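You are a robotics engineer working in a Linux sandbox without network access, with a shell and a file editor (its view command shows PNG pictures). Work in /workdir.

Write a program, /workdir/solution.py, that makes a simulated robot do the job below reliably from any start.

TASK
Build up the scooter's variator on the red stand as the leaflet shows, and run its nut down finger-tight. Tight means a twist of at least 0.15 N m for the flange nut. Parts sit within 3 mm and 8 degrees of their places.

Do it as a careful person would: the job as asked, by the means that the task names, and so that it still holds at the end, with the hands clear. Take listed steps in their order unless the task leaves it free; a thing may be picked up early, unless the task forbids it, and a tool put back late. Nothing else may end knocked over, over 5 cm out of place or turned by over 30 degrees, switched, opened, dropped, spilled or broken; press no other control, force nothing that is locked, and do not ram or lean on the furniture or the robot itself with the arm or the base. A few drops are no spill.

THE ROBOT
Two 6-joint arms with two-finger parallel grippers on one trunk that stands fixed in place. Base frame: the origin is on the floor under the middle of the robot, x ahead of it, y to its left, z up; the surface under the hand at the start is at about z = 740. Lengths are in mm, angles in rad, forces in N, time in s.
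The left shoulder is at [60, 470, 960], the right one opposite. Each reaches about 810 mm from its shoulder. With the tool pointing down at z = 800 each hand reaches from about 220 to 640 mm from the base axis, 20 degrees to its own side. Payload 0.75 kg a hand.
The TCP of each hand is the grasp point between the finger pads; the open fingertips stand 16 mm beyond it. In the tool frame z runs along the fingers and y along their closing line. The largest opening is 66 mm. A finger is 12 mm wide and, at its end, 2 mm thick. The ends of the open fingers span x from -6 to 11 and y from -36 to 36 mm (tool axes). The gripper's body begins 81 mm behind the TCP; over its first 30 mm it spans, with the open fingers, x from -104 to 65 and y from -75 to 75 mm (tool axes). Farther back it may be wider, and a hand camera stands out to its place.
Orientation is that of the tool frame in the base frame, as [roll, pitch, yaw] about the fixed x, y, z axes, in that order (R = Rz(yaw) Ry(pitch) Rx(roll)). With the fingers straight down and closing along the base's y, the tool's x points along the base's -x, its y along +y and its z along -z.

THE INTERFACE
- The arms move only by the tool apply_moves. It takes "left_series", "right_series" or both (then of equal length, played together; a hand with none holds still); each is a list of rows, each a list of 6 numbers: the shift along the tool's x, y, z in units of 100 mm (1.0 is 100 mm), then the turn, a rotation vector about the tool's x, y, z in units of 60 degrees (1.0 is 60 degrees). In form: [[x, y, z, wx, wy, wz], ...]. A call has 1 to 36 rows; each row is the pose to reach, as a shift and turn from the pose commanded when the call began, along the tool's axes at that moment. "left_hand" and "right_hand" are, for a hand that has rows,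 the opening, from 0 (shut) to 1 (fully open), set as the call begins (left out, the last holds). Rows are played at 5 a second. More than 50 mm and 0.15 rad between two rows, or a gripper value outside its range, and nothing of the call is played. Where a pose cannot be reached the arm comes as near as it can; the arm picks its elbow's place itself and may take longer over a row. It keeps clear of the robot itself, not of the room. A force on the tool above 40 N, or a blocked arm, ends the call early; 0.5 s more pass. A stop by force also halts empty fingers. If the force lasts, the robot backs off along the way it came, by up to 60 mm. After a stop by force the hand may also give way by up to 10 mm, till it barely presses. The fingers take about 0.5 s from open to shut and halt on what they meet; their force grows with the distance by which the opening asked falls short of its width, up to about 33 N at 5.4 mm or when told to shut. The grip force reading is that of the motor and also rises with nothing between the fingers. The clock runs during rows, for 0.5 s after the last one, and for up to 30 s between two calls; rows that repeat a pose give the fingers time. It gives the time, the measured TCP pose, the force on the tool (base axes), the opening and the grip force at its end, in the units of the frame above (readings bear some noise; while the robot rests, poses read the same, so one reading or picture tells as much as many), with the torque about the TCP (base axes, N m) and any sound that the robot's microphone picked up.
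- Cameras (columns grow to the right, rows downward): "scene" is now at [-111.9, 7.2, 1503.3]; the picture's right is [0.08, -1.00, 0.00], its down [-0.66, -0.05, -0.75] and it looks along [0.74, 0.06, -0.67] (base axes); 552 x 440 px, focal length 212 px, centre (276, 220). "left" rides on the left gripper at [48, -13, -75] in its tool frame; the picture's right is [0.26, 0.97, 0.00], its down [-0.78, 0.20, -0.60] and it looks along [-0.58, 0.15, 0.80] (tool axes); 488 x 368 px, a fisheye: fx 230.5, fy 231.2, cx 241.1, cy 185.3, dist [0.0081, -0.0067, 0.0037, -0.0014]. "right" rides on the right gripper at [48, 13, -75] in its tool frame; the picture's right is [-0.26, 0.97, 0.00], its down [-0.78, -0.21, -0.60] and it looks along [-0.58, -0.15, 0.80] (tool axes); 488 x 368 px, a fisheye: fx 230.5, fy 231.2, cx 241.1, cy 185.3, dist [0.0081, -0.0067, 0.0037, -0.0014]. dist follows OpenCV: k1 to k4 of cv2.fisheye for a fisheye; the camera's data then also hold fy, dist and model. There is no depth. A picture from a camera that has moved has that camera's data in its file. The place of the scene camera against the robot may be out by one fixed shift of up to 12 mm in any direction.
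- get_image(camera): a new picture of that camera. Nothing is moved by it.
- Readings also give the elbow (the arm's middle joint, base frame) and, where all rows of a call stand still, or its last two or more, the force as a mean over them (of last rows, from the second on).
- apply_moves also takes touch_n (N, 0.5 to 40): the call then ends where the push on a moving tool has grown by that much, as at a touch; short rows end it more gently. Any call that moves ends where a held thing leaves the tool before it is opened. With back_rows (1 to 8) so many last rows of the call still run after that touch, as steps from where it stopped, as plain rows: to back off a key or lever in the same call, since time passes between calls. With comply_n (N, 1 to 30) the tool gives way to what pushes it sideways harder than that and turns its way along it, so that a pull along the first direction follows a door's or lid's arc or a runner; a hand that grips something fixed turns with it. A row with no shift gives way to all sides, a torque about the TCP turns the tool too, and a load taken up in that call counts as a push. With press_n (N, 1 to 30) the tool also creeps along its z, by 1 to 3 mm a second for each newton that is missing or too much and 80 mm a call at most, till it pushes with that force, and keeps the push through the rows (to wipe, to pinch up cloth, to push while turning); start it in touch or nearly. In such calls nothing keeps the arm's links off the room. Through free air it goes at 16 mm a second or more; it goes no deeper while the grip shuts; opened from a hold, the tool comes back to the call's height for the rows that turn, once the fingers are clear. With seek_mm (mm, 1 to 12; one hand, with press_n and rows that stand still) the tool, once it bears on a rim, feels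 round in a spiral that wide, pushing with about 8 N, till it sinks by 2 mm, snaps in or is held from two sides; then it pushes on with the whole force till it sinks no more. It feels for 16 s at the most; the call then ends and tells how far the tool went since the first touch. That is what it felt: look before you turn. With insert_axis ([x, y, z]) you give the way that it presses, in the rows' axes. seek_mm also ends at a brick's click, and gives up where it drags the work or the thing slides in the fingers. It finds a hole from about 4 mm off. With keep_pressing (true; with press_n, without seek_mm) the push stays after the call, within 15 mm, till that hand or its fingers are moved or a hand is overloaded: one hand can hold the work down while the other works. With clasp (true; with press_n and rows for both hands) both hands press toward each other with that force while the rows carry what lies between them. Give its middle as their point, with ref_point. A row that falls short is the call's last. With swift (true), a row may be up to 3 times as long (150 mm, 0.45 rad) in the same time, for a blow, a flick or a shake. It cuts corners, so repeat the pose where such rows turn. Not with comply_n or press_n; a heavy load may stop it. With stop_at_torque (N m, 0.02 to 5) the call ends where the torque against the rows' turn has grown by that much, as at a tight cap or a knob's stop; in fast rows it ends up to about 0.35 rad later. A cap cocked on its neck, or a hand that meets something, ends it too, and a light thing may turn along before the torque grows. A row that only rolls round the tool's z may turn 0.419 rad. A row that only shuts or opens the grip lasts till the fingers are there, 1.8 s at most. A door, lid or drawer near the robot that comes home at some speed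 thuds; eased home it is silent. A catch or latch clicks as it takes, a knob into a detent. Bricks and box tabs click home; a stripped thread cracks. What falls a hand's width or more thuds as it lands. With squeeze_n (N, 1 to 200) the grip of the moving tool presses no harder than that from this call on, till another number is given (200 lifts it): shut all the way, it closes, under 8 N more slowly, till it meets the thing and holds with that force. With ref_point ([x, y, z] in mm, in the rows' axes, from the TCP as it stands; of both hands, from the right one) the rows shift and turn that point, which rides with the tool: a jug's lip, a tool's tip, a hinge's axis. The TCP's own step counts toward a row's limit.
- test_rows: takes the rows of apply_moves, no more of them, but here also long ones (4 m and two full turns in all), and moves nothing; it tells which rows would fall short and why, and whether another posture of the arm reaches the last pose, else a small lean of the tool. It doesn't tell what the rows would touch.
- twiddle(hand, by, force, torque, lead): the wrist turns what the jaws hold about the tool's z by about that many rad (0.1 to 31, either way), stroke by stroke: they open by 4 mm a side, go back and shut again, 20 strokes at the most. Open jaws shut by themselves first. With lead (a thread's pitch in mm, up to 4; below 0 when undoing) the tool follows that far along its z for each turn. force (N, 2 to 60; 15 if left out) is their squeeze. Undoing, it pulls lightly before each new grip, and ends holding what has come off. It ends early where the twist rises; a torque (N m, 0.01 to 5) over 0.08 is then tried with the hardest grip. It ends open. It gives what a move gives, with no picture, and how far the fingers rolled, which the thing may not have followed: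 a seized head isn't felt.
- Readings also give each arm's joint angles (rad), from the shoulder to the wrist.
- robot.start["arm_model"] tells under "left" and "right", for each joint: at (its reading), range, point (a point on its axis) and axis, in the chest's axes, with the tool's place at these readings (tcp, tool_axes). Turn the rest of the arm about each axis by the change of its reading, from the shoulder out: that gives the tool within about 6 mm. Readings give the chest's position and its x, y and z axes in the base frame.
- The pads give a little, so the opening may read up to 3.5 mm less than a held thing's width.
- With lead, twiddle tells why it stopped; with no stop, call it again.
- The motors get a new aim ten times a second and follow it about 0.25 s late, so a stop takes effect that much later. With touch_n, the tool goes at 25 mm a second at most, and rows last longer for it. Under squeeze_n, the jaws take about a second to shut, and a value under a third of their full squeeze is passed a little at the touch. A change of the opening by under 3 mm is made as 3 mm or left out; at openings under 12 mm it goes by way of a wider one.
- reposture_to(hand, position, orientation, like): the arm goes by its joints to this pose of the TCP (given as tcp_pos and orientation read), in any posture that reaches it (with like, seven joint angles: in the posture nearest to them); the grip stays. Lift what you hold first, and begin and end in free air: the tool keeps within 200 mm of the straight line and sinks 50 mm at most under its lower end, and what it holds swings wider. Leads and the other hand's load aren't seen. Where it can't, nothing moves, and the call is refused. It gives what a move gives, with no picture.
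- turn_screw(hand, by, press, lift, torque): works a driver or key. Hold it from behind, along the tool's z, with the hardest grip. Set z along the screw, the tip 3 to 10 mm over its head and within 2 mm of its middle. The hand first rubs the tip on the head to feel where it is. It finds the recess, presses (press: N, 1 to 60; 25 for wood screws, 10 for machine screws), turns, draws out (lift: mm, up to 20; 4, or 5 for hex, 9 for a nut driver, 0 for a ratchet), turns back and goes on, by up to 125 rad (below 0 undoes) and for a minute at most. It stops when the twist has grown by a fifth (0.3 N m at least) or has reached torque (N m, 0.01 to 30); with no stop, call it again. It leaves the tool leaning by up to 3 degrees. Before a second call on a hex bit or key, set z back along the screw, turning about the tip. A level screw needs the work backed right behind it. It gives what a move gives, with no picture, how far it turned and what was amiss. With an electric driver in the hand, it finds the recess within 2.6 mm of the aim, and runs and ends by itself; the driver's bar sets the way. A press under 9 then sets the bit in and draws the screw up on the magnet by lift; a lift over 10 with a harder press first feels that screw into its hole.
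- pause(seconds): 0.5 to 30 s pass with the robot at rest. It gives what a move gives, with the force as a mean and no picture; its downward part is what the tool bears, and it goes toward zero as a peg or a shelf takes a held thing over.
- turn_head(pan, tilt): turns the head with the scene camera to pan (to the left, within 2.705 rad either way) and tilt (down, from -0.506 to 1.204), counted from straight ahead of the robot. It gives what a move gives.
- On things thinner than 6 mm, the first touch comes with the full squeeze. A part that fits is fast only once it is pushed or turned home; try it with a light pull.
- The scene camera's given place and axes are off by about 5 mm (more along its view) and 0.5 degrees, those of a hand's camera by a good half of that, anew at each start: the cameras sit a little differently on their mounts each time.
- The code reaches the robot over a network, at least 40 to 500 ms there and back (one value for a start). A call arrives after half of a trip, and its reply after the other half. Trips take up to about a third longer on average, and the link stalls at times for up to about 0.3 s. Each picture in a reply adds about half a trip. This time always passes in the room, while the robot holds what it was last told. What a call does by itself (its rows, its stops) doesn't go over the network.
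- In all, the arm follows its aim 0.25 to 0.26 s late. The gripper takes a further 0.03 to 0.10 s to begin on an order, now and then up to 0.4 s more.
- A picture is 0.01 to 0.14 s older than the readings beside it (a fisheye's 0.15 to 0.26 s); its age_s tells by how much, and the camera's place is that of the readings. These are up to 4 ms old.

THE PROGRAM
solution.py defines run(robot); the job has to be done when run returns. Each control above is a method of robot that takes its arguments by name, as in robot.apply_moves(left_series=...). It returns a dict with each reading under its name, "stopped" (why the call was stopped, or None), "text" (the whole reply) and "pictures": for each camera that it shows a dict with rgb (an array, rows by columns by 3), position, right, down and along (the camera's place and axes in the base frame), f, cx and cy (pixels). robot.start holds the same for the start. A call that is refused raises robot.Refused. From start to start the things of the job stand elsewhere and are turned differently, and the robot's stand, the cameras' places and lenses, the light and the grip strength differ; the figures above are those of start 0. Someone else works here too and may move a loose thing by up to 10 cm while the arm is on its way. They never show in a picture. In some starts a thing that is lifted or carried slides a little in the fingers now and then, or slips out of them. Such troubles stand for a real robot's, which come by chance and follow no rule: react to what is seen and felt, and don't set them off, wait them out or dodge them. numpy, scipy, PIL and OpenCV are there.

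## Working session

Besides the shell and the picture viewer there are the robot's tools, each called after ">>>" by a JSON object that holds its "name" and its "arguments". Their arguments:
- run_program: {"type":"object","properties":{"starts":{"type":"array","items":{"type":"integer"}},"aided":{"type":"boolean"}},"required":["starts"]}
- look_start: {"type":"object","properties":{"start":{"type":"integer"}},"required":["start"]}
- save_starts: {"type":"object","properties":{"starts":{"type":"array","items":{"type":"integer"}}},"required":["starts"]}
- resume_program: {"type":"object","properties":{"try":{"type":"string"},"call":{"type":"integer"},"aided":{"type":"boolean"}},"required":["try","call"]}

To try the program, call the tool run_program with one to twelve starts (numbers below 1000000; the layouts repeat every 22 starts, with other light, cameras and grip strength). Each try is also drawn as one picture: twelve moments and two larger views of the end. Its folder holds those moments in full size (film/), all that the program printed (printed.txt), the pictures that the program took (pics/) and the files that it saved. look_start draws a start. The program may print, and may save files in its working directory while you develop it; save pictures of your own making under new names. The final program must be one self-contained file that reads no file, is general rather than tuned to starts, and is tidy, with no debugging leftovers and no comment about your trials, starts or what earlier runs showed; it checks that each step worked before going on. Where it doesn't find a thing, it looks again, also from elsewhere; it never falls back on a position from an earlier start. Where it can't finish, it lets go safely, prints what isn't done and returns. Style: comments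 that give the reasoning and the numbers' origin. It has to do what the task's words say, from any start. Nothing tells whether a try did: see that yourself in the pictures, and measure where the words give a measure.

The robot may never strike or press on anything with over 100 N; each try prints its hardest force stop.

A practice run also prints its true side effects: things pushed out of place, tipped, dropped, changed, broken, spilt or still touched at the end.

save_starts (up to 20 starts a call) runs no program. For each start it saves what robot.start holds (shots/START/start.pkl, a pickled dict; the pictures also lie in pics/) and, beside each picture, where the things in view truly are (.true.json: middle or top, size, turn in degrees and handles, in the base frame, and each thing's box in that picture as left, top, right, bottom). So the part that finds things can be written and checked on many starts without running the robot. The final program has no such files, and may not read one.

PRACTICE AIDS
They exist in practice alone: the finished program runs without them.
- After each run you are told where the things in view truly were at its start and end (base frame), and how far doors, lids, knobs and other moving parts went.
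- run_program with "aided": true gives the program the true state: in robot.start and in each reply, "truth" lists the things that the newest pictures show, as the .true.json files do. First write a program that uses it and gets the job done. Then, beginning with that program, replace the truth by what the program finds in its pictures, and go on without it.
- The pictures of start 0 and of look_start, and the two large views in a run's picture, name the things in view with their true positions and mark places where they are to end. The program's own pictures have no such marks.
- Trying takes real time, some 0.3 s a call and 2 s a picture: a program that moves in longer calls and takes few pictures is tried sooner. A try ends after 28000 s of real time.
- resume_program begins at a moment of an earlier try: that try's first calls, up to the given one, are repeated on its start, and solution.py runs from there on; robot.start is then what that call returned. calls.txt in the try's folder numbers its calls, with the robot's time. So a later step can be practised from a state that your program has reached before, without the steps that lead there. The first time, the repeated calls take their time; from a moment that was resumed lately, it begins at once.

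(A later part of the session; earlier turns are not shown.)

>>> {"name": "run_program", "arguments": {"starts": [119,120,121,124], "aided": true}}

```text
start 119: the program ran to its end; ended at 664 s after 261 calls; force stops 2, the hardest at 40 N; side effects: none; picture: runs/030_start119/film.png
truly, at the start (base frame, mm): variator pulley middle [534.0, 74.0, 781.0], turned 3.0 degrees; steel boss middle [655.0, 278.0, 768.0], turned -151.0 degrees; ramp plate middle [510.0, -100.0, 763.0], turned -90.0 degrees; roller weight middle [588.0, 333.0, 759.0], turned -160.0 degrees; roller weight middle [419.0, -93.0, 747.0], turned 109.0 degrees; roller weight middle [415.0, 288.0, 747.0], turned -125.0 degrees; roller weight middle [636.0, -231.0, 759.0], turned -141.0 degrees; roller weight middle [629.0, 415.0, 759.0], turned -37.0 degrees; roller weight middle [435.0, -187.0, 759.0], turned -160.0 degrees; slide piece middle [445.0, 357.0, 758.0], turned -144.0 degrees; slide piece middle [421.0, 198.0, 750.0], turned -170.0 degrees; slide piece middle [550.0, 297.0, 758.0], turned 13.0 degrees; flange nut middle [536.0, -197.0, 755.0], turned -166.0 degrees; parts board middle [540.0, -135.0, 748.0], turned -90.0 degrees; parts board middle [545.0, 308.0, 748.0], turned -90.0 degrees
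truly, at the end (base frame, mm): variator pulley middle [332.0, 6.0, 781.0], turned 6.0 degrees; steel boss middle [296.0, 3.0, 786.0], turned 154.0 degrees; ramp plate middle [217.0, 47.0, 755.0], turned -113.0 degrees; roller weight middle [588.0, 333.0, 759.0], turned -160.0 degrees; roller weight middle [419.0, -93.0, 747.0], turned 109.0 degrees; roller weight middle [415.0, 288.0, 747.0], turned -125.0 degrees; roller weight middle [635.0, -232.0, 759.0], turned -141.0 degrees; roller weight middle [434.0, -187.0, 759.0], turned -160.0 degrees; slide piece middle [445.0, 357.0, 758.0], turned -144.0 degrees; slide piece middle [421.0, 198.0, 750.0], turned -170.0 degrees; slide piece middle [550.0, 297.0, 758.0], turned 13.0 degrees; flange nut middle [536.0, -197.0, 755.0], turned -166.0 degrees; duster middle [509.0, 557.0, 759.0], its own corners [[434.0, 616.0, 769.0], [487.0, 562.0, 741.0], [467.0, 499.0, 741.0], [581.0, 631.0, 741.0]], 28% lying open; parts board middle [545.0, 308.0, 748.0], turned -90.0 degrees; parts board middle [540.0, -135.0, 748.0], turned -90.0 degrees
790.5 | z -0.80 -0.60 0.02 yaw 34.5]')]
plan boss cost 115 ('left', 22, 'lean 35', 34, False, '')
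  pre-grasp 50 0.46 (4.6 -2.1 -0.3 | 0.4 -0.6 0.3)
  at grasp (-2.0 -0.7 -14.7 | 1.0 -0.0 -0.1)
the boss is not in the fingers as planned
   arrived (-3.3 -1.7 -9.0 | 0.4 0.3 -0.5)
  examine 51 [('boss', '0.70', '[364.9 38.2 781.3 | z -0.82 -0.57 0.07 yaw -55.0]'), ('boss', '0.52', '[364.4 40.2 786.2 | z 0.70 0.65 0.29 yaw -146.6]')]
  examine 52 [('boss', '0.60', '[367.8 36.3 778.9 | z -0.80 -0.60 -0.04 yaw -142.1]'), ('boss', '0.42', '[364.5 39.9 785.5 | z 0.70 0.65 0.28 yaw -146.7]')]
plan boss cost 145 ('right', 22, 'lean 47', 34, False, '')
  pre-grasp 53 0.55 (4.2 1.7 -1.4 | -1.4 1.9 -1.5)
  at grasp (-0.1 -1.0 -1.1 | -0.0 -0.1 0.1)
right arm stopped: stopped in row 13 (right hand): the force on the tool passed its limit at 40 N (the readings are from after the stop); the commanded pose is now the measured one
the boss is not in the fingers as planned
LOST boss
  examine 54 [('plate', '0.81', '[509.2 -104.0 764.3 | z 0.00 0.00 1.00 yaw 29.7]'), ('plate', '0.65', '[509.2 -104.0 764.2 | z 0.00 0.00 1.00 yaw 89.6]')]
  examine 55 [('plate', '0.83', '[509.8 -103.7 762.8 | z -0.01 0.01 1.00 yaw 29.5]'), ('plate', '0.54', '[509.8 -103.7 762.8 | z -0.01 0.01 1.00 yaw 89.4]')]
plan plate cost 9 ('right', 30, 'lean 5', 42, True, '')
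  pre-grasp 56 0.80 (-0.9 -0.6 0.6 | 0.6 0.8 0.2)
  at grasp (-0.3 -0.3 -2.1 | 0.1 -0.1 -0.2)
  hold 57 w 29.8 0.78 0.79 333 (-2.4 -0.1 -0.8 | 0.1 -0.5 0.6)
DROPPED plate 30 view 58
  stand in 58 right 0.81 660 (-0.0 -0.0 -0.0 | -0.0 0.0 -0.0)
calibrated [ 0.8 -0.2 -0.1 -3.1 -0.2  3.3 -0.3 -0.3 -0.9 -0.4  0.4  1.4  0.3 -1.9  0.2 -0.7] rms 0.71 16
relocate True
  rummage [('0.34', '[219.0 43.3 755.2 | z -0.15 -0.01 0.99 yaw 6.7]'), ('0.22', '[342.6 6.3 820.7 | z 0.42 -0.03 0.91 yaw 74.4]'), ('0.21', '[342.2 -7.9 822.6 | z 0.32 -0.33 0.89 yaw 61.6]')]
TRUTH (62, [217.0, 47.0, 755.0], 9) []
   arrived (-0.5 -0.9 -6.1 | 0.3 1.0 0.0)
   arrived (-0.0 0.7 -8.3 | -0.2 0.7 0.3)
   arrived (0.2 1.7 -7.7 | 0.2 1.1 0.2)
[('yellow', [589.0, 328.0, 757.0]), ('yellow', [434.0, -190.0, 757.0]), ('yellow', [632.0, 414.0, 757.0]), ('yellow', [418.0, -99.0, 757.0]), ('yellow', [415.0, 286.0, 748.0]), ('yellow', [641.0, -239.0, 748.0]), ('yellow', [532.0, -200.0, 757.0]), ('green', [422.0, 196.0, 748.0]), ('green', [551.0, 292.0, 757.0]), ('green', [447.0, 353.0, 757.0]), ('boss', [371.0, 38.0, 780.0])]
TRUTH (74, [217.0, 47.0, 755.0], 9) []
LOST plate

start 120: the program ran to its end; ended at 879 s after 317 calls; force stops 1, the hardest at 40 N; side effects: none; picture: runs/030_start120/film.png
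truly, at the start (base frame, mm): variator pulley middle [491.0, 8.0, 781.0], turned -8.0 degrees; steel boss middle [474.0, 221.0, 768.0], turned -17.0 degrees; ramp plate middle [464.0, -177.0, 761.0], turned 149.0 degrees; roller weight middle [473.0, 109.0, 759.0], turned -63.0 degrees; roller weight middle [561.0, -255.0, 759.0], turned -90.0 degrees; roller weight middle [504.0, 274.0, 759.0], turned 77.0 degrees; roller weight middle [637.0, -109.0, 747.0], turned 23.0 degrees; roller weight middle [647.0, 263.0, 759.0], turned 135.0 degrees; roller weight middle [659.0, -276.0, 750.0], turned 89.0 degrees; slide piece middle [525.0, 181.0, 758.0], turned -75.0 degrees; slide piece middle [432.0, 289.0, 758.0], turned 110.0 degrees; slide piece middle [577.0, 340.0, 746.0], turned 35.0 degrees; flange nut middle [447.0, -320.0, 755.0], turned 20.0 degrees; parts board middle [540.0, -235.0, 748.0], turned -90.0 degrees; parts board middle [540.0, 215.0, 748.0], turned -90.0 degrees; leaflet middle [783.0, -47.0, 873.0], turned -89.0 degrees
truly, at the end (base frame, mm): variator pulley middle [331.0, 13.0, 781.0], turned -26.0 degrees; steel boss middle [314.0, 50.0, 792.0], turned 7.0 degrees; ramp plate middle [228.0, -50.0, 756.0], turned -16.0 degrees; roller weight middle [473.0, 109.0, 759.0], turned -63.0 degrees; roller weight middle [561.0, -256.0, 759.0], turned -90.0 degrees; roller weight middle [504.0, 274.0, 759.0], turned 77.0 degrees; roller weight middle [637.0, -109.0, 747.0], turned 23.0 degrees; roller weight middle [647.0, 263.0, 759.0], turned 135.0 degrees; roller weight middle [659.0, -276.0, 750.0], turned 89.0 degrees; slide piece middle [525.0, 181.0, 758.0], turned -75.0 degrees; slide piece middle [432.0, 289.0, 758.0], turned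 110.0 degrees; slide piece middle [577.0, 340.0, 746.0], turned 35.0 degrees; flange nut middle [447.0, -320.0, 755.0], turned 20.0 degrees; duster middle [509.0, 457.0, 759.0], its own corners [[434.0, 516.0, 769.0], [487.0, 462.0, 741.0], [467.0, 399.0, 741.0], [581.0, 531.0, 741.0]], 28% lying open; parts board middle [540.0, -235.0, 748.0], turned -90.0 degrees; parts board middle [540.0, 215.0, 748.0], turned -90.0 degrees
8 761.8 | z -0.19 -0.34 0.92 yaw 71.7]')]
  examine 82 [('plate', '0.60', '[288.6 -89.5 773.3 | z -0.15 -0.49 0.86 yaw 73.1]'), ('plate', '0.33', '[291.1 -84.7 762.7 | z -0.09 -0.30 0.95 yaw 72.3]')]
plan plate cost 70 ('right', 30, 'lean 1', 42, False, '')
  pre-grasp 83 0.63 (0.3 -0.1 1.2 | 0.5 0.1 0.1)
  at grasp (-0.2 -0.1 -2.9 | -0.0 -0.1 0.2)
  hold 84 w 29.1 0.69 0.72 327 (-0.4 -0.1 -0.9 | -0.1 0.2 0.6)
  hold 85 w 29.1 0.72 0.73 328 (0.1 0.1 -0.1 | 0.0 -0.2 0.0)
   press 2 (0.1 -0.1 -0.2 | 0.1 0.1 0.1) [2.4, 2.1, 4.9]
  laid [319.4 -240.6 746.5 | z 0.00 0.00 1.00 yaw 40.0] foot 740.0 lean 30
  examine 86 [('plate', '0.71', '[319.7 -241.9 746.4 | z 0.01 0.01 1.00 yaw 39.8]'), ('plate', '0.57', '[319.7 -241.9 746.5 | z 0.01 0.01 1.00 yaw 99.8]')]
  examine 87 [('plate', '0.71', '[320.1 -241.4 745.8 | z 0.00 0.00 1.00 yaw 39.9]'), ('plate', '0.58', '[320.1 -241.5 745.8 | z 0.00 0.00 1.00 yaw 99.9]')]
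plan plate cost 1 ('right', 30, 'lean 0', 42, True, '')
  pre-grasp 88 0.73 (-0.2 0.4 0.7 | -0.0 0.4 -0.0)
  at grasp (-0.2 0.2 -0.9 | -0.1 -0.0 0.1)
  hold 89 w 29.1 0.71 0.72 336 (0.0 -0.1 -0.1 | 0.2 -0.6 0.4)
DROPPED plate 85 view 90
  stand in 90 right 0.81 717 (-0.0 0.0 -0.0 | 0.0 0.0 -0.0)
calibrated [ 0.7 -0.1 -0.2 -2.8 -0.2 -2.5 -0.1  1.4 -0.9 -0.3  0.5  1.3  0.7  0.2 -1.4  0.6] rms 0.78 16
relocate True
  rummage [('0.37', '[228.5 -50.0 755.6 | z -0.12 -0.11 0.99 yaw 102.1]'), ('0.29', '[229.4 -51.8 749.2 | z -0.08 -0.05 1.00 yaw 101.6]'), ('0.22', '[333.3 -0.9 825.9 | z -0.00 -0.46 0.89 yaw 73.3]')]
TRUTH (94, [228.0, -50.0, 756.0], 10) []
   plate [237.7 -53.8 758.9 | z 0.09 -0.24 0.97 yaw -7.7] 0.25 0.23 [0.1, 0.11, 0.18, 0.22, 0.24]
   plate [235.4 -48.1 760.3 | z 0.11 -0.12 0.99 yaw 95.9] 0.24 0.20 [0.11, 0.15, 0.16, 0.2]
   plate [228.9 -50.1 756.1 | z -0.12 -0.12 0.99 yaw -16.2] 0.42 0.39 [0.2, 0.29, 0.3, 0.51]
   plate [228.9 -50.1 756.2 | z -0.12 -0.12 0.99 yaw -16.2] 0.42 0.39 [0.2, 0.29, 0.3, 0.51]
[('yellow', [475.0, 109.0, 757.0]), ('yellow', [636.0, -114.0, 748.0]), ('yellow', [558.0, -258.0, 757.0]), ('yellow', [441.0, -325.0, 757.0]), ('yellow', [657.0, -280.0, 748.0]), ('yellow', [650.0, 263.0, 757.0]), ('yellow', [508.0, 274.0, 757.0]), ('green', [578.0, 338.0, 748.0]), ('green', [434.0, 284.0, 757.0]), ('green', [529.0, 179.0, 757.0]), ('boss', [350.0, 54.0, 775.0]), ('yellow', [531.0, 179.0, 757.0]), ('plate', [229.0, -50.0, 756.0])]
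TRUTH (106, [228.0, -50.0, 756.0], 10) ['[228.9 -50.1 756.1 | z -0.12 -0.12 0.99 yaw -16.2]']

start 121: the program ran to its end; ended at 637 s after 223 calls; force stops 0; side effects: none; picture: runs/030_start121/film.png
truly, at the start (base frame, mm): variator pulley middle [560.0, -17.0, 781.0], turned -112.0 degrees; steel boss middle [511.0, 164.0, 768.0], turned 63.0 degrees; ramp plate middle [492.0, -211.0, 763.0], turned -4.0 degrees; roller weight middle [604.0, 226.0, 759.0], turned 87.0 degrees; roller weight middle [581.0, -247.0, 759.0], turned -32.0 degrees; roller weight middle [660.0, 304.0, 747.0], turned -114.0 degrees; roller weight middle [623.0, -332.0, 759.0], turned 33.0 degrees; roller weight middle [452.0, 55.0, 750.0], turned 20.0 degrees; roller weight middle [679.0, -146.0, 750.0], turned 97.0 degrees; slide piece middle [465.0, 162.0, 758.0], turned 54.0 degrees; slide piece middle [510.0, 344.0, 746.0], turned -17.0 degrees; slide piece middle [572.0, 218.0, 758.0], turned 12.0 degrees; flange nut middle [627.0, -268.0, 755.0], turned 128.0 degrees; parts board middle [543.0, 218.0, 748.0], turned -82.0 degrees; parts board middle [531.0, -237.0, 748.0], turned -95.0 degrees; duster middle [509.0, 457.0, 759.0], its own corners [[434.0, 515.0, 769.0], [487.0, 462.0, 741.0], [467.0, 399.0, 741.0], [581.0, 530.0, 741.0]], 28% lying open
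truly, at the end (base frame, mm): variator pulley middle [334.0, 19.0, 781.0], turned -114.0 degrees; ramp plate middle [492.0, -211.0, 763.0], turned -4.0 degrees; roller weight middle [604.0, 226.0, 759.0], turned 87.0 degrees; roller weight middle [581.0, -247.0, 759.0], turned -32.0 degrees; roller weight middle [660.0, 304.0, 747.0], turned -114.0 degrees; roller weight middle [623.0, -332.0, 759.0], turned 33.0 degrees; roller weight middle [335.0, 268.0, 750.0], turned 60.0 degrees; roller weight middle [679.0, -146.0, 750.0], turned 97.0 degrees; slide piece middle [465.0, 162.0, 758.0], turned 54.0 degrees; slide piece middle [572.0, 218.0, 758.0], turned 12.0 degrees; flange nut middle [627.0, -268.0, 755.0], turned 128.0 degrees; parts board middle [543.0, 218.0, 748.0], turned -82.0 degrees; parts board middle [531.0, -237.0, 748.0], turned -95.0 degrees; duster middle [509.0, 457.0, 759.0], its own corners [[434.0, 515.0, 769.0], [487.0, 462.0, 741.0], [467.0, 399.0, 741.0], [581.0, 530.0, 741.0]], 28% lying open
.97 -0.26 -0.04 yaw 137.3]')]
plan boss cost 114 ('right', 22, 'lean 40', 29, False, '')
  pre-grasp 49 0.61 (-0.4 -1.3 -0.6 | 0.2 -0.8 -0.3)
  at grasp (-0.7 0.4 -1.1 | 0.1 -0.1 -0.1)
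  hold 50 w 20.8 0.76 0.76 93 (-0.9 -0.3 0.5 | 0.2 1.0 0.2)
  hold 51 w 20.8 0.80 0.80 94 (-0.6 0.1 1.8 | 0.1 -3.6 0.1)
   press 2 (-0.9 -0.1 -3.0 | 0.3 -0.0 -0.0) [-1.6, -0.4, 10.7]
  laid [334.4 -269.9 760.3 | z 0.04 0.10 0.99 yaw 159.9] foot 739.8 lean 47
  examine 52 [('boss', '0.47', '[341.1 -269.5 764.8 | z -0.31 -0.25 0.92 yaw 33.4]'), ('boss', '0.47', '[332.5 -274.1 759.6 | z 0.03 0.10 0.99 yaw 160.2]')]
  examine 53 [('boss', '0.54', '[334.1 -273.0 757.2 | z 0.00 0.06 1.00 yaw 6.9]'), ('boss', '0.37', '[340.4 -269.7 766.3 | z -0.33 -0.24 0.92 yaw 32.6]')]
plan boss cost 4 ('right', 22, 'lean 3', 34, True, '')
  pre-grasp 54 0.49 (-0.5 0.0 -1.1 | -2.0 -1.0 0.6)
  at grasp (0.1 -0.4 0.3 | -0.1 0.2 0.0)
  hold 55 w 21.1 0.64 0.64 85 (-1.7 0.1 -1.7 | -0.3 -6.6 -0.0)
DROPPED boss 58 view 56
  stand in 56 right 0.87 738 (0.0 0.0 -0.0 | 0.0 -0.0 0.0)
calibrated [-0.9  0.1 -0.1  3.2  0.3 -2.9 -0.3  0.9 -0.3 -0.2 -0.   1.7 -0.3 -0.8 -0.  -0.4] rms 0.71 14
relocate True
  rummage [('0.52', '[313.3 88.0 749.6 | z 0.92 -0.31 -0.24 yaw 39.0]'), ('0.50', '[360.9 46.2 791.5 | z 0.53 0.60 0.60 yaw -19.3]'), ('0.48', '[357.7 45.4 791.1 | z -0.75 -0.63 -0.21 yaw -143.7]')]
TRUTH (60, [146.0, 129.0, 751.0], 91) ['[313.3 88.0 749.6 | z 0.92 -0.31 -0.24 yaw 71.5]']
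  examine 61 [('boss', '0.52', '[309.1 94.1 760.1 | z 0.87 -0.31 0.39 yaw 160.2]'), ('boss', '0.41', '[314.5 92.0 761.2 | z -0.84 0.44 0.33 yaw -25.5]')]
  examine 62 [('boss', '0.41', '[297.2 81.0 759.3 | z 0.36 0.91 0.23 yaw -87.1]'), ('boss', '0.41', '[311.7 89.4 750.7 | z 0.91 -0.41 0.03 yaw 170.9]')]
  examine 63 [('boss', '0.36', '[296.9 80.6 760.0 | z 0.35 0.91 0.21 yaw -84.6]'), ('boss', '0.35', '[311.8 89.4 750.6 | z 0.91 -0.42 0.04 yaw 167.1]')]
plan boss cost 101 ('left', 22, 'lean 53', 29, False, '')
  pre-grasp 64 0.41 (7.3 14.3 -0.2 | 0.8 -0.3 0.1)
  at grasp (1.3 0.4 -0.1 | 0.1 0.2 0.1)
the boss is not in the fingers as planned
Traceback (most recent call last):
  File "solution.py", line 2599, in run
    if kind=='boss': w.build_in(kind)
                     ~~~~~~~~~~^^^^^^
  File "solution.py", line 2359, in build_in
    arm, grasp = self.fetch(kind)
                 ~~~~~~~~~~^^^^^^
  File "solution.py", line 2015, in fetch
    raise Trouble(f"no {kind} is in sight")
<run_path>.Trouble: no boss is in sight

start 124: the program ran to its end; ended at 305 s after 115 calls; force stops 1, the hardest at 42 N; side effects: none; picture: runs/030_start124/film.png
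truly, at the start (base frame, mm): variator pulley middle [563.0, 30.0, 781.0], turned 120.0 degrees; steel boss middle [636.0, 199.0, 768.0], turned 30.0 degrees; ramp plate middle [511.0, -156.0, 763.0], turned -92.0 degrees; roller weight middle [649.0, 392.0, 747.0], turned -10.0 degrees; roller weight middle [625.0, -156.0, 759.0], turned 52.0 degrees; roller weight middle [473.0, 327.0, 759.0], turned 76.0 degrees; roller weight middle [431.0, -248.0, 759.0], turned 171.0 degrees; roller weight middle [665.0, 156.0, 750.0], turned -93.0 degrees; slide piece middle [533.0, 229.0, 758.0], turned 70.0 degrees; slide piece middle [571.0, 331.0, 758.0], turned 3.0 degrees; slide piece middle [507.0, 339.0, 758.0], turned 28.0 degrees; flange nut middle [549.0, -283.0, 755.0], turned -6.0 degrees; parts board middle [540.0, 265.0, 748.0], turned -90.0 degrees; parts board middle [540.0, -192.0, 748.0], turned -92.0 degrees
truly, at the end (base frame, mm): variator pulley middle [338.0, 27.0, 781.0], turned 130.0 degrees; steel boss middle [239.0, 140.0, 751.0], turned 38.0 degrees; ramp plate middle [511.0, -156.0, 763.0], turned -92.0 degrees; roller weight middle [625.0, -156.0, 759.0], turned 52.0 degrees; roller weight middle [431.0, -248.0, 759.0], turned 171.0 degrees; roller weight middle [665.0, 156.0, 750.0], turned -93.0 degrees; roller weight middle [505.0, -327.0, 750.0], turned 53.0 degrees; parts board middle [540.0, -192.0, 748.0], turned -92.0 degrees; duster middle [509.0, 507.0, 759.0], its own corners [[434.0, 565.0, 769.0], [487.0, 512.0, 741.0], [467.0, 449.0, 741.0], [581.0, 580.0, 741.0]], 28% lying open; parts board middle [540.0, 265.0, 748.0], turned -90.0 degrees
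0.0 -0.0 | -0.0 -0.0 -0.0)
calibrated [-1.3  0.3 -0.5  4.1  0.9 -0.3  0.9 -0.6  1.   0.2 -0.1 -2.4 -0.2  2.6  0.4  0.8] rms 0.82 11
CHECKPOINT near call 60 cpu 21
  examine 20 [('boss', '0.52', '[638.5 200.3 761.4 | z 0.06 -0.03 1.00 yaw -0.8]'), ('boss', '0.47', '[632.8 202.4 767.9 | z 0.10 -0.03 0.99 yaw 0.9]')]
  examine 21 [('boss', '0.68', '[634.8 201.8 767.2 | z -0.02 0.00 1.00 yaw 39.3]'), ('boss', '0.36', '[639.4 205.9 763.4 | z -0.06 -0.02 1.00 yaw 10.9]')]
plan boss cost 21 ('left', 22, 'lean 16', 34, True, '')
  pre-grasp 22 0.73 (0.1 0.3 -0.2 | -0.1 -0.1 -0.0)
  at grasp (-1.0 0.3 -0.3 | -0.1 -0.4 -0.1)
  hold 23 w 21.0 0.71 0.71 94 (0.2 -0.1 -0.0 | 0.7 0.4 -0.2)
DROPPED boss 20 view 24
  stand in 24 left 0.80 721 (0.0 -0.0 -0.0 | -0.0 -0.0 0.0)
calibrated [-1.3  0.3 -0.5  4.1  0.9 -0.3  0.9 -0.6  1.   0.2 -0.1 -2.4 -0.2  2.6  0.4  0.8] rms 0.8 12
relocate True
  rummage [('0.59', '[330.6 -39.2 764.7 | z -0.78 -0.63 -0.02 yaw -54.2]'), ('0.50', '[324.6 62.4 788.7 | z 0.23 -0.95 -0.22 yaw -114.7]'), ('0.50', '[336.7 -13.5 789.1 | z 0.08 -0.97 0.23 yaw 94.2]')]
TRUTH (28, [239.0, 140.0, 751.0], 90) ['[330.6 -39.2 764.7 | z -0.78 -0.63 -0.02 yaw -51.2]']
  examine 29 [('boss', '0.53', '[328.6 -40.8 751.1 | z 0.63 -0.77 0.03 yaw 64.9]'), ('boss', '0.50', '[333.2 -47.2 760.7 | z 0.73 0.62 0.29 yaw -150.2]')]
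  examine 30 [('boss', '0.34', '[333.0 -47.3 761.8 | z 0.73 0.62 0.30 yaw -149.7]'), ('boss', '0.34', '[329.5 -40.0 749.1 | z 0.63 -0.77 0.01 yaw 47.7]')]
  examine 31 [('boss', '0.33', '[320.0 -43.5 748.5 | z 0.64 -0.77 -0.00 yaw 37.7]'), ('boss', '0.28', '[332.7 -47.6 761.6 | z 0.73 0.63 0.27 yaw -150.7]')]
plan boss cost 138 ('right', 22, 'lean 33', 34, False, '')
  pre-grasp 32 0.56 (3.9 -2.7 -0.1 | 1.7 1.4 -0.3)
  at grasp (-1.3 4.6 -3.6 | -0.6 -0.0 0.1)
right arm stopped: stopped in row 1 (right hand): the force on the tool passed its limit at 42 N (the readings are from after the stop); the commanded pose is now the measured one
  hold 33 w 20.0 0.59 0.59 57 (-5.0 3.0 -0.8 | -1.4 0.7 -0.9)
  hold 34 w 20.0 0.20 0.20 54 (-4.7 4.2 -2.4 | -1.9 1.4 -0.8)
   press 2 (-0.1 -0.0 -5.0 | -0.0 0.0 0.1) [-5.9, -0.8, 5.4]
  laid [321.6 -270.0 756.0 | z 0.00 0.00 1.00 yaw -160.1] foot 736.5 lean 60
Traceback (most recent call last):
  File "solution.py", line 2585, in run
    arm,grasp=w.fetch(kind)
              ~~~~~~~^^^^^^
  File "solution.py", line 2015, in fetch
    raise Trouble(f"no {kind} is in sight")
<run_path>.Trouble: no boss is in sight
```

```bash
cd /workdir && ls && wc -l src/*.py && ls runs | tail -20
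```

```text
brief.py
build.py
crop.py
dev.py
devhook.py
edit.py
exp
lib0.py
mont.py
pics
replay.py
res.py
runs
shots
solution.py
src
src_v1
src_v2
src_v3
src_v4
src_v5
start0
t1.py
t10.py
t11.py
t12.py
t13.py
t14.py
t15.py
t16.py
t17.py
t18.py
t19.py
t2.py
t20.py
t21.py
t22.py
t23.py
t24.py
t25.py
t26.py
t27.py
t28.py
t29.py
t3.py
t30.py
t31.py
t32.py
t33.py
t34.py
t35.py
t36.py
t37.py
t38.py
t39.py
t4.py
t40.py
t41.py
t42.py
t43.py
t44.py
t45.py
t46.py
t47.py
t48.py
t49.py
t5.py
t6.py
t7.py
t7x.py
t8.py
t9.py
tab.py
vis0.py
    88 src/a_base.py
   113 src/b_shape.py
   150 src/c_models.py
   188 src/d_view.py
   321 src/e_arm.py
    62 src/f_colour.py
   162 src/g_bench.py
   333 src/h_find.py
   238 src/i_grasp.py
   379 src/j_job.py
   486 src/k_steps.py
  2520 total
025_start114
025_start122
025_start127
025_start128
026_start110
026_start113
026_start115
026_start116
026_start117
027_start110
027_start113
027_start116
029_start119
029_start120
029_start121
029_start124
030_start119
030_start120
030_start121
030_start124
```

```bash
cd /workdir && cat src/a_base.py src/b_shape.py src/c_models.py
```

```text
import copy
import functools
import itertools

import cv2
import numpy as np
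from scipy import ndimage
from scipy.optimize import least_squares
from scipy.spatial import ConvexHull
from scipy.spatial.transform import Rotation

PI = np.pi
DEG = PI / 180
UP = np.array([0.0, 0.0, 1.0])
HANDS = ("left", "right")
TABLE = 740.0  # height of the bench, from the task


class Trouble(Exception):
    """A step did not go as planned."""


# ---------------------------------------------------------------- poses (4 x 4, mm)

def unit(v):
    v = np.asarray(v, float)
    return v / (np.linalg.norm(v, axis=-1, keepdims=True) + 1e-12)


def wrap(angle, period=2 * PI):
    return (angle + period / 2) % period - period / 2


def pose(p=(0, 0, 0), R=None):
    T = np.eye(4)
    T[:3, 3] = p
    if R is not None:
        T[:3, :3] = R
    return T


def shift(x=0.0, y=0.0, z=0.0):
    return pose((x, y, z))


def turn(vector):
    return pose(R=Rotation.from_rotvec(np.array(vector, float)).as_matrix())


def rx(a):
    c, s = np.cos(a), np.sin(a)
    return np.array([[1, 0, 0, 0], [0, c, -s, 0], [0, s, c, 0], [0, 0, 0, 1.0]])


def ry(a):
    c, s = np.cos(a), np.sin(a)
    return np.array([[c, 0, s, 0], [0, 1, 0, 0], [-s, 0, c, 0], [0, 0, 0, 1.0]])


def rz(a):
    c, s = np.cos(a), np.sin(a)
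    return np.array([[c, -s, 0, 0], [s, c, 0, 0], [0, 0, 1, 0], [0, 0, 0, 1.0]])


def inv(T):
    return pose(-T[:3, :3].T @ T[:3, 3], T[:3, :3].T)


def carry(T, points):
    return np.asarray(points, float) @ T[:3, :3].T + T[:3, 3]


def nudge(T, d):
    """T shifted by d[:3] and turned about its own origin by d[3:], both in the outer frame."""
    return pose(T[:3, 3] + d[:3], turn(d[3:])[:3, :3] @ T[:3, :3])


def gap(A, B):
    """The d for which nudge(B, d) is A."""
    return np.r_[A[:3, 3] - B[:3, 3], Rotation.from_matrix(A[:3, :3] @ B[:3, :3].T).as_rotvec()]


def heading(v):
    return np.arctan2(v[1], v[0])


def norm(v):
    return float(np.linalg.norm(v))


# ---------------------------------------------------------------- solid models

class Shape:
    """A union of convex blocks and of tubes round z, with points along the edges that show."""

    def __init__(self, spacing):
        self.spacing = spacing
        self.blocks, self.tubes, self.outlines, self.far_rims = [], [], [], []
        self.corners = np.zeros((0, 3))
        self.points, self.tangents = np.zeros((0, 3)), np.zeros((0, 3))

    @property
    def radius(self):
        return np.linalg.norm(self.corners, axis=1).max()

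    def block(self, corners, T=np.eye(4)):
        corners = carry(T, corners)
        self.blocks.append(np.unique(ConvexHull(corners).equations.round(6), axis=0))
        self.corners = np.r_[self.corners, corners]

    def box(self, xs, ys, zs, T=np.eye(4)):
        self.block(list(itertools.product(xs, ys, zs)), T)

    def tube(self, r_in, r_out, z0, z1, outline=None):
        """outline: the stretch of z over which the tube's side shows against what is behind."""
        self.tubes.append((r_in, r_out, z0, z1))
        self.corners = np.r_[self.corners, ring(r_out, z0, 16), ring(r_out, z1, 16)]
        if outline:
            self.outlines.append((r_out, *outline))

    def line(self, *path, T=np.eye(4)):
        path = carry(T, path)
        for a, b in zip(path[:-1], path[1:]):
            n = max(1, round(norm(b - a) / self.spacing))
            self.points = np.r_[self.points, a + np.outer((np.arange(n) + 0.5) / n, b - a)]
            self.tangents = np.r_[self.tangents, np.tile(unit(b - a), (n, 1))]

    def circle(self, r, z, far_only=False):
        """far_only: a soft edge that shows only as the outline of the end that faces away."""
        points = ring(r, z, max(8, round(2 * PI * r / self.spacing)))
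        tangents = unit(np.cross(UP, points))
        if far_only:
            self.far_rims.append((z, points, tangents))
        else:
            self.points, self.tangents = np.r_[self.points, points], np.r_[self.tangents, tangents]

    def distance(self, points):
        """A lower bound on each point's distance from the solid; negative inside it."""
        near = np.full(len(points), np.inf)
        for planes in self.blocks:
            near = np.minimum(near, (planes[:, :3] @ points.T + planes[:, 3:]).max(0))
        r, z = np.hypot(points[:, 0], points[:, 1]), points[:, 2]
        for r_in, r_out, z0, z1 in self.tubes:
            bore = r_in - r if r_in else -r_out - r
            near = np.minimum(near, np.max([bore, r - r_out, z0 - z, z - z1], 0))
        return near

    def reach(self, eye, rays):
        """How far each ray from eye runs before it meets the solid (inf for a miss)."""
        near = np.full(len(rays), np.inf)
        for planes in self.blocks:
            slope = planes[:, :3] @ rays.T + 1e-12
            t = -(planes[:, :3] @ eye + planes[:, 3])[:, None] / slope
            enter = np.where(slope < 0, t, 0).max(0)
            leave = np.where(slope > 0, t, np.inf).min(0)
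            near = np.where(enter < leave, np.minimum(near, enter), near)
        a = rays[:, 0] ** 2 + rays[:, 1] ** 2 + 1e-12
        mid = -(rays[:, :2] @ eye[:2]) / a
        miss = eye[0] ** 2 + eye[1] ** 2 - a * mid ** 2
        for r_in, r_out, z0, z1 in self.tubes:
            t0, t1 = (z0 - eye[2]) / (rays[:, 2] + 1e-12), (z1 - eye[2]) / (rays[:, 2] + 1e-12)
            outer = np.sqrt(np.maximum(r_out ** 2 - miss, 0) / a)
            inner = np.sqrt(np.maximum(r_in ** 2 - miss, 0) / a)
            enter = np.maximum(np.minimum(t0, t1), mid - outer)
            leave = np.minimum(np.maximum(t0, t1), mid + outer)
            enter = np.where(np.abs(enter - mid) < inner, mid + inner, enter)
            near = np.where((enter < leave) & (enter > 0), np.minimum(near, enter), near)
        return near

    def edges(self, eye):
        """Edge points and their directions, with the tubes' outlines as seen from eye."""
        points, tangents = [self.points], [self.tangents]
        for z, rim, along in self.far_rims:
            if (eye[2] - z) * z < 0:
                points.append(rim)
                tangents.append(along)
        for r, z0, z1 in self.outlines:
            if norm(eye[:2]) > 1.3 * r:
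                zs = np.linspace(z0, z1, max(2, round((z1 - z0) / self.spacing)))
                for side in (-1, 1):
                    a = heading(eye) + side * np.arccos(r / norm(eye[:2]))
                    points.append(np.array([r * np.cos(a), r * np.sin(a), 0]) + np.outer(zs, UP))
                    tangents.append(np.tile(UP, (len(zs), 1)))
        return np.concatenate(points), np.concatenate(tangents)


def first_hit(eye, rays, solids):
    """How far each ray runs before it meets any of these (shape, pose) pairs."""
    near = np.full(len(rays), np.inf)
    for shape, T in solids:
        d = T[:3, 3] - eye
        close = np.flatnonzero(d @ d - np.maximum(rays @ d, 0) ** 2 < shape.radius ** 2)
        if len(close):
            hits = shape.reach(carry(inv(T), eye), rays[close] @ T[:3, :3])
            near[close] = np.minimum(near[close], hits)
    return near


def ring(r, z, n):
    a = np.arange(n) * 2 * PI / n
    return np.c_[r * np.cos(a), r * np.sin(a), np.full(n, z)]


# All sizes below were measured from the hand cameras' pictures of the things themselves.

STUD_TOP, RIM, WALLS = 83.0, 62.0, 38.1  # heights of the stud and the channels, the rim's radius
TIPS = np.array([(-1.2, 0, 15.7), (8.5, 0, 15.7)])  # the ends of a fingertip (tool frame)
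CHANNELS = [rz((30 + 60 * k) * DEG) for k in range(6)]
RIBS = [rz(120 * k * DEG) for k in range(3)]


def add_pulley(s):
    """The parts of the stand that are round: rim, floor, hub and stud."""
    s.tube(58.5, 61.6, 24.2, 56.2, outline=(28, 54))
    s.tube(12.5, 61.6, 24.2, 31)
    s.tube(12.5, 17, 20, 40)
    s.tube(0, 6, 12, STUD_TOP, outline=(42, 80))
    for r, z in (61.6, 56.2), (58.5, 56.2), (61.6, 24.2), (12.5, 40), (17, 40), (5.5, STUD_TOP):
        s.circle(r, z)
    return s


def add_marks(s):
    """The three ribs and the square foot: all else looks the same every 60 degrees."""
    for T in RIBS:
        s.box((48.6, 59), (-2.1, 2.1), (25, 57), T)
        for y in -2.1, 2.1:
            s.line((48.6, y, 32), (48.6, y, 57), (57, y, 57), T=T)
    s.box((-65, 65), (-65, 65), (2.6, 11.3))
    for k in range(4):
        s.line((65, -65, 11.3), (65, 65, 11.3), (65, 65, 2.6), (65, -65, 2.6), T=rz(k * PI / 2))
    return s


def stand_shape():
    """Origin on the bench under the stud, x through a rib and square to the red foot."""
    s = add_marks(add_pulley(Shape(3.0)))
    for T in CHANNELS:
        s.block([(x, y, z) for y in (-8.4, 8.4)
                 for x, z in ((39.6, 31), (57.1, 49.4), (57.1, 47.4))], T)
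        s.box((19, 22.1), (-9, 9), (25, 38.1), T)
        for x, z in (19, 38.1), (22.1, 38.1), (39.6, 31), (57.1, 49.4):
            s.line((x, -8.2, z), (x, 8.2, z), T=T)
        for d in -1, 1:
            s.box((22, 57), (d * 9.65, d * 11.3), (25, 38.1), T)
            s.line((48.3, d * 8.4, 40.2), (57.1, d * 8.4, 49.4), T=T)
            for y in 9.65, 11.3:
                s.line((24, d * y, 38.1), (52, d * y, 38.1), T=T)
    return s


def boss_shape():
    s = Shape(2.0)
    s.tube(6.2, 11, -19.4, 19.4, outline=(-17, 17))
    for z in -19.3, 19.3:
        s.circle(11, z)
        s.circle(6.2, z)
    return s


def roller_shape():
    s = Shape(1.5)
    s.tube(0, 10, -6.5, 6.5, outline=(-5.5, 5.5))
    s.tube(0, 9, -7.5, 7.5)
    for d in -1, 1:
        s.circle(8.9, d * 7.45)
        s.circle(3.2, d * 7.5)
        s.circle(10, d * 6.5, far_only=True)
    return s


def disc_shape(radius, spacing):
    """What is round about the plate: its hub, and a disc under that."""
    s = Shape(spacing)
    s.tube(7.2, 15, -6.5, 6.5, outline=(-1, 5))
    s.tube(7.2, radius, -6.5, -3.5)
    for r in 7.3, 15:
        s.circle(r, 6.5)
    return s


def plate_shape():
    """Hub up, x through a notch; the six pads on it only serve as edges to see it by."""
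    s = disc_shape(43.1, 2.5)
    a = np.linspace(7.8 * DEG, 112.2 * DEG, 41)
    arc = np.c_[56 * np.cos(a), 56 * np.sin(a), np.full(len(a), -3.5)]
    for T in RIBS:
        s.line(*arc, T=T)
        s.line((55.5, -7.6, -3.5), (43.1, -7.6, -3.5), (43.1, 7.6, -3.5), (55.5, 7.6, -3.5), T=T)
        sector = np.r_[arc[::5], [(20, 7.6, -3.5), (-3.4, 21.1, -3.5)]]
        s.block(np.r_[sector, sector - 3 * UP], T)
    for T in CHANNELS:
        s.line(*[(x, y, -2.9) for x, y in ((21.4, 7.1), (52, 7.1), (52, -7.1), (21.4, -7.1),
                                           (21.4, 7.1))], T=T)
    return s


def slide_shape():
    """Cap up, the groove open towards +x."""
    s = Shape(1.5)
    s.box((-6, -2.2), (-2.8, 2.8), (-9.3, 9.5))
    for d in -1, 1:
        s.box((-6, 6), (d * 2.8, d * 10), (-1.8, 9.5))
        s.box((-6, 6), (d * 2.8, d * 7.15), (-9.3, -1.8))
        profile = [(2.8, 9.5), (10, 9.5), (10, -1.8), (7.15, -1.8), (7.15, -9.3), (2.8, -9.3)]
        for x in -6, 6:
            s.line(*[(x, d * y, z) for y, z in profile])
        for y, z in (10, 9.5), (10, -1.8), (7.15, -9.3):
            s.line((-6, d * y, z), (6, d * y, z))
        s.line(*[(x, d * 2.8, z) for x, z in ((-2.2, 9.5), (6, 9.5), (6, -9.3), (-2.2, -9.3))])
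    for x, z in itertools.product((-6, -2.2), (-9.3, 9.5)):
        s.line((x, -2.8, z), (x, 2.8, z))
    return s


def nut_shape():
    """Flange down, x through a corner of the hexagon."""
    s = Shape(1.5)
    s.tube(6.1, 12.5, -6.5, -4)
    for r, z in (12.5, -4), (12.5, -6.5), (6.1, 6.5), (6.1, -6.5):
        s.circle(r, z)
    top, foot = ring(10.9, 6.5, 6), ring(10.9, -4, 6)
    s.block(np.r_[top, foot])
    s.line(*top, top[0])
    s.line(*foot, foot[0])
    for a, b in zip(top, foot):
        s.line(a, b)
    return s


def finger_shape(width):
    """Both fingers in the tool's frame: what they hide, and the outlines that show."""
    s = Shape(2.0)
    for d in -1, 1:
        T = shift(y=d * width / 2) @ np.diag([1, d, 1, 1.0])
        s.block([(-1.2, 0, 15.7), (8.5, 0, 15.7), (-1.2, 2.6, 15.7), (8.5, 2.8, 15.7),
                 (-25.1, 6.6, -50.8), (-25.1, 25, -50.8), (19.1, 24.3, -35.3), (20, 5, -35.3),
                 (20, 7, -60)], T)
        s.block([(x, y, z) for y in (7, 26) for x, z in
                 ((19, -38), (26, -46), (27, -62), (-26, -52), (-32, -75), (20, -75))], T)
        s.line((-25, 6.68, -50.8), (-1.13, 0.04, 15.7), (8.44, 0.04, 15.7), T=T)
        s.line((8.44, 2.8, 15.7), (19, 24.2, -35.3), T=T)
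    return s


STAND, ROUND, MARKS = stand_shape(), add_pulley(Shape(3.0)), add_marks(Shape(1.5))
MARKS.tubes = ROUND.tubes
DISC = disc_shape(56, 4.0)  # the plate, while the turn of its notches is not known
DISC.circle(56, -3.5)
SHAPES = {"boss": boss_shape(), "roller": roller_shape(), "plate": plate_shape(),
          "slide": slide_shape(), "nut": nut_shape()}
```

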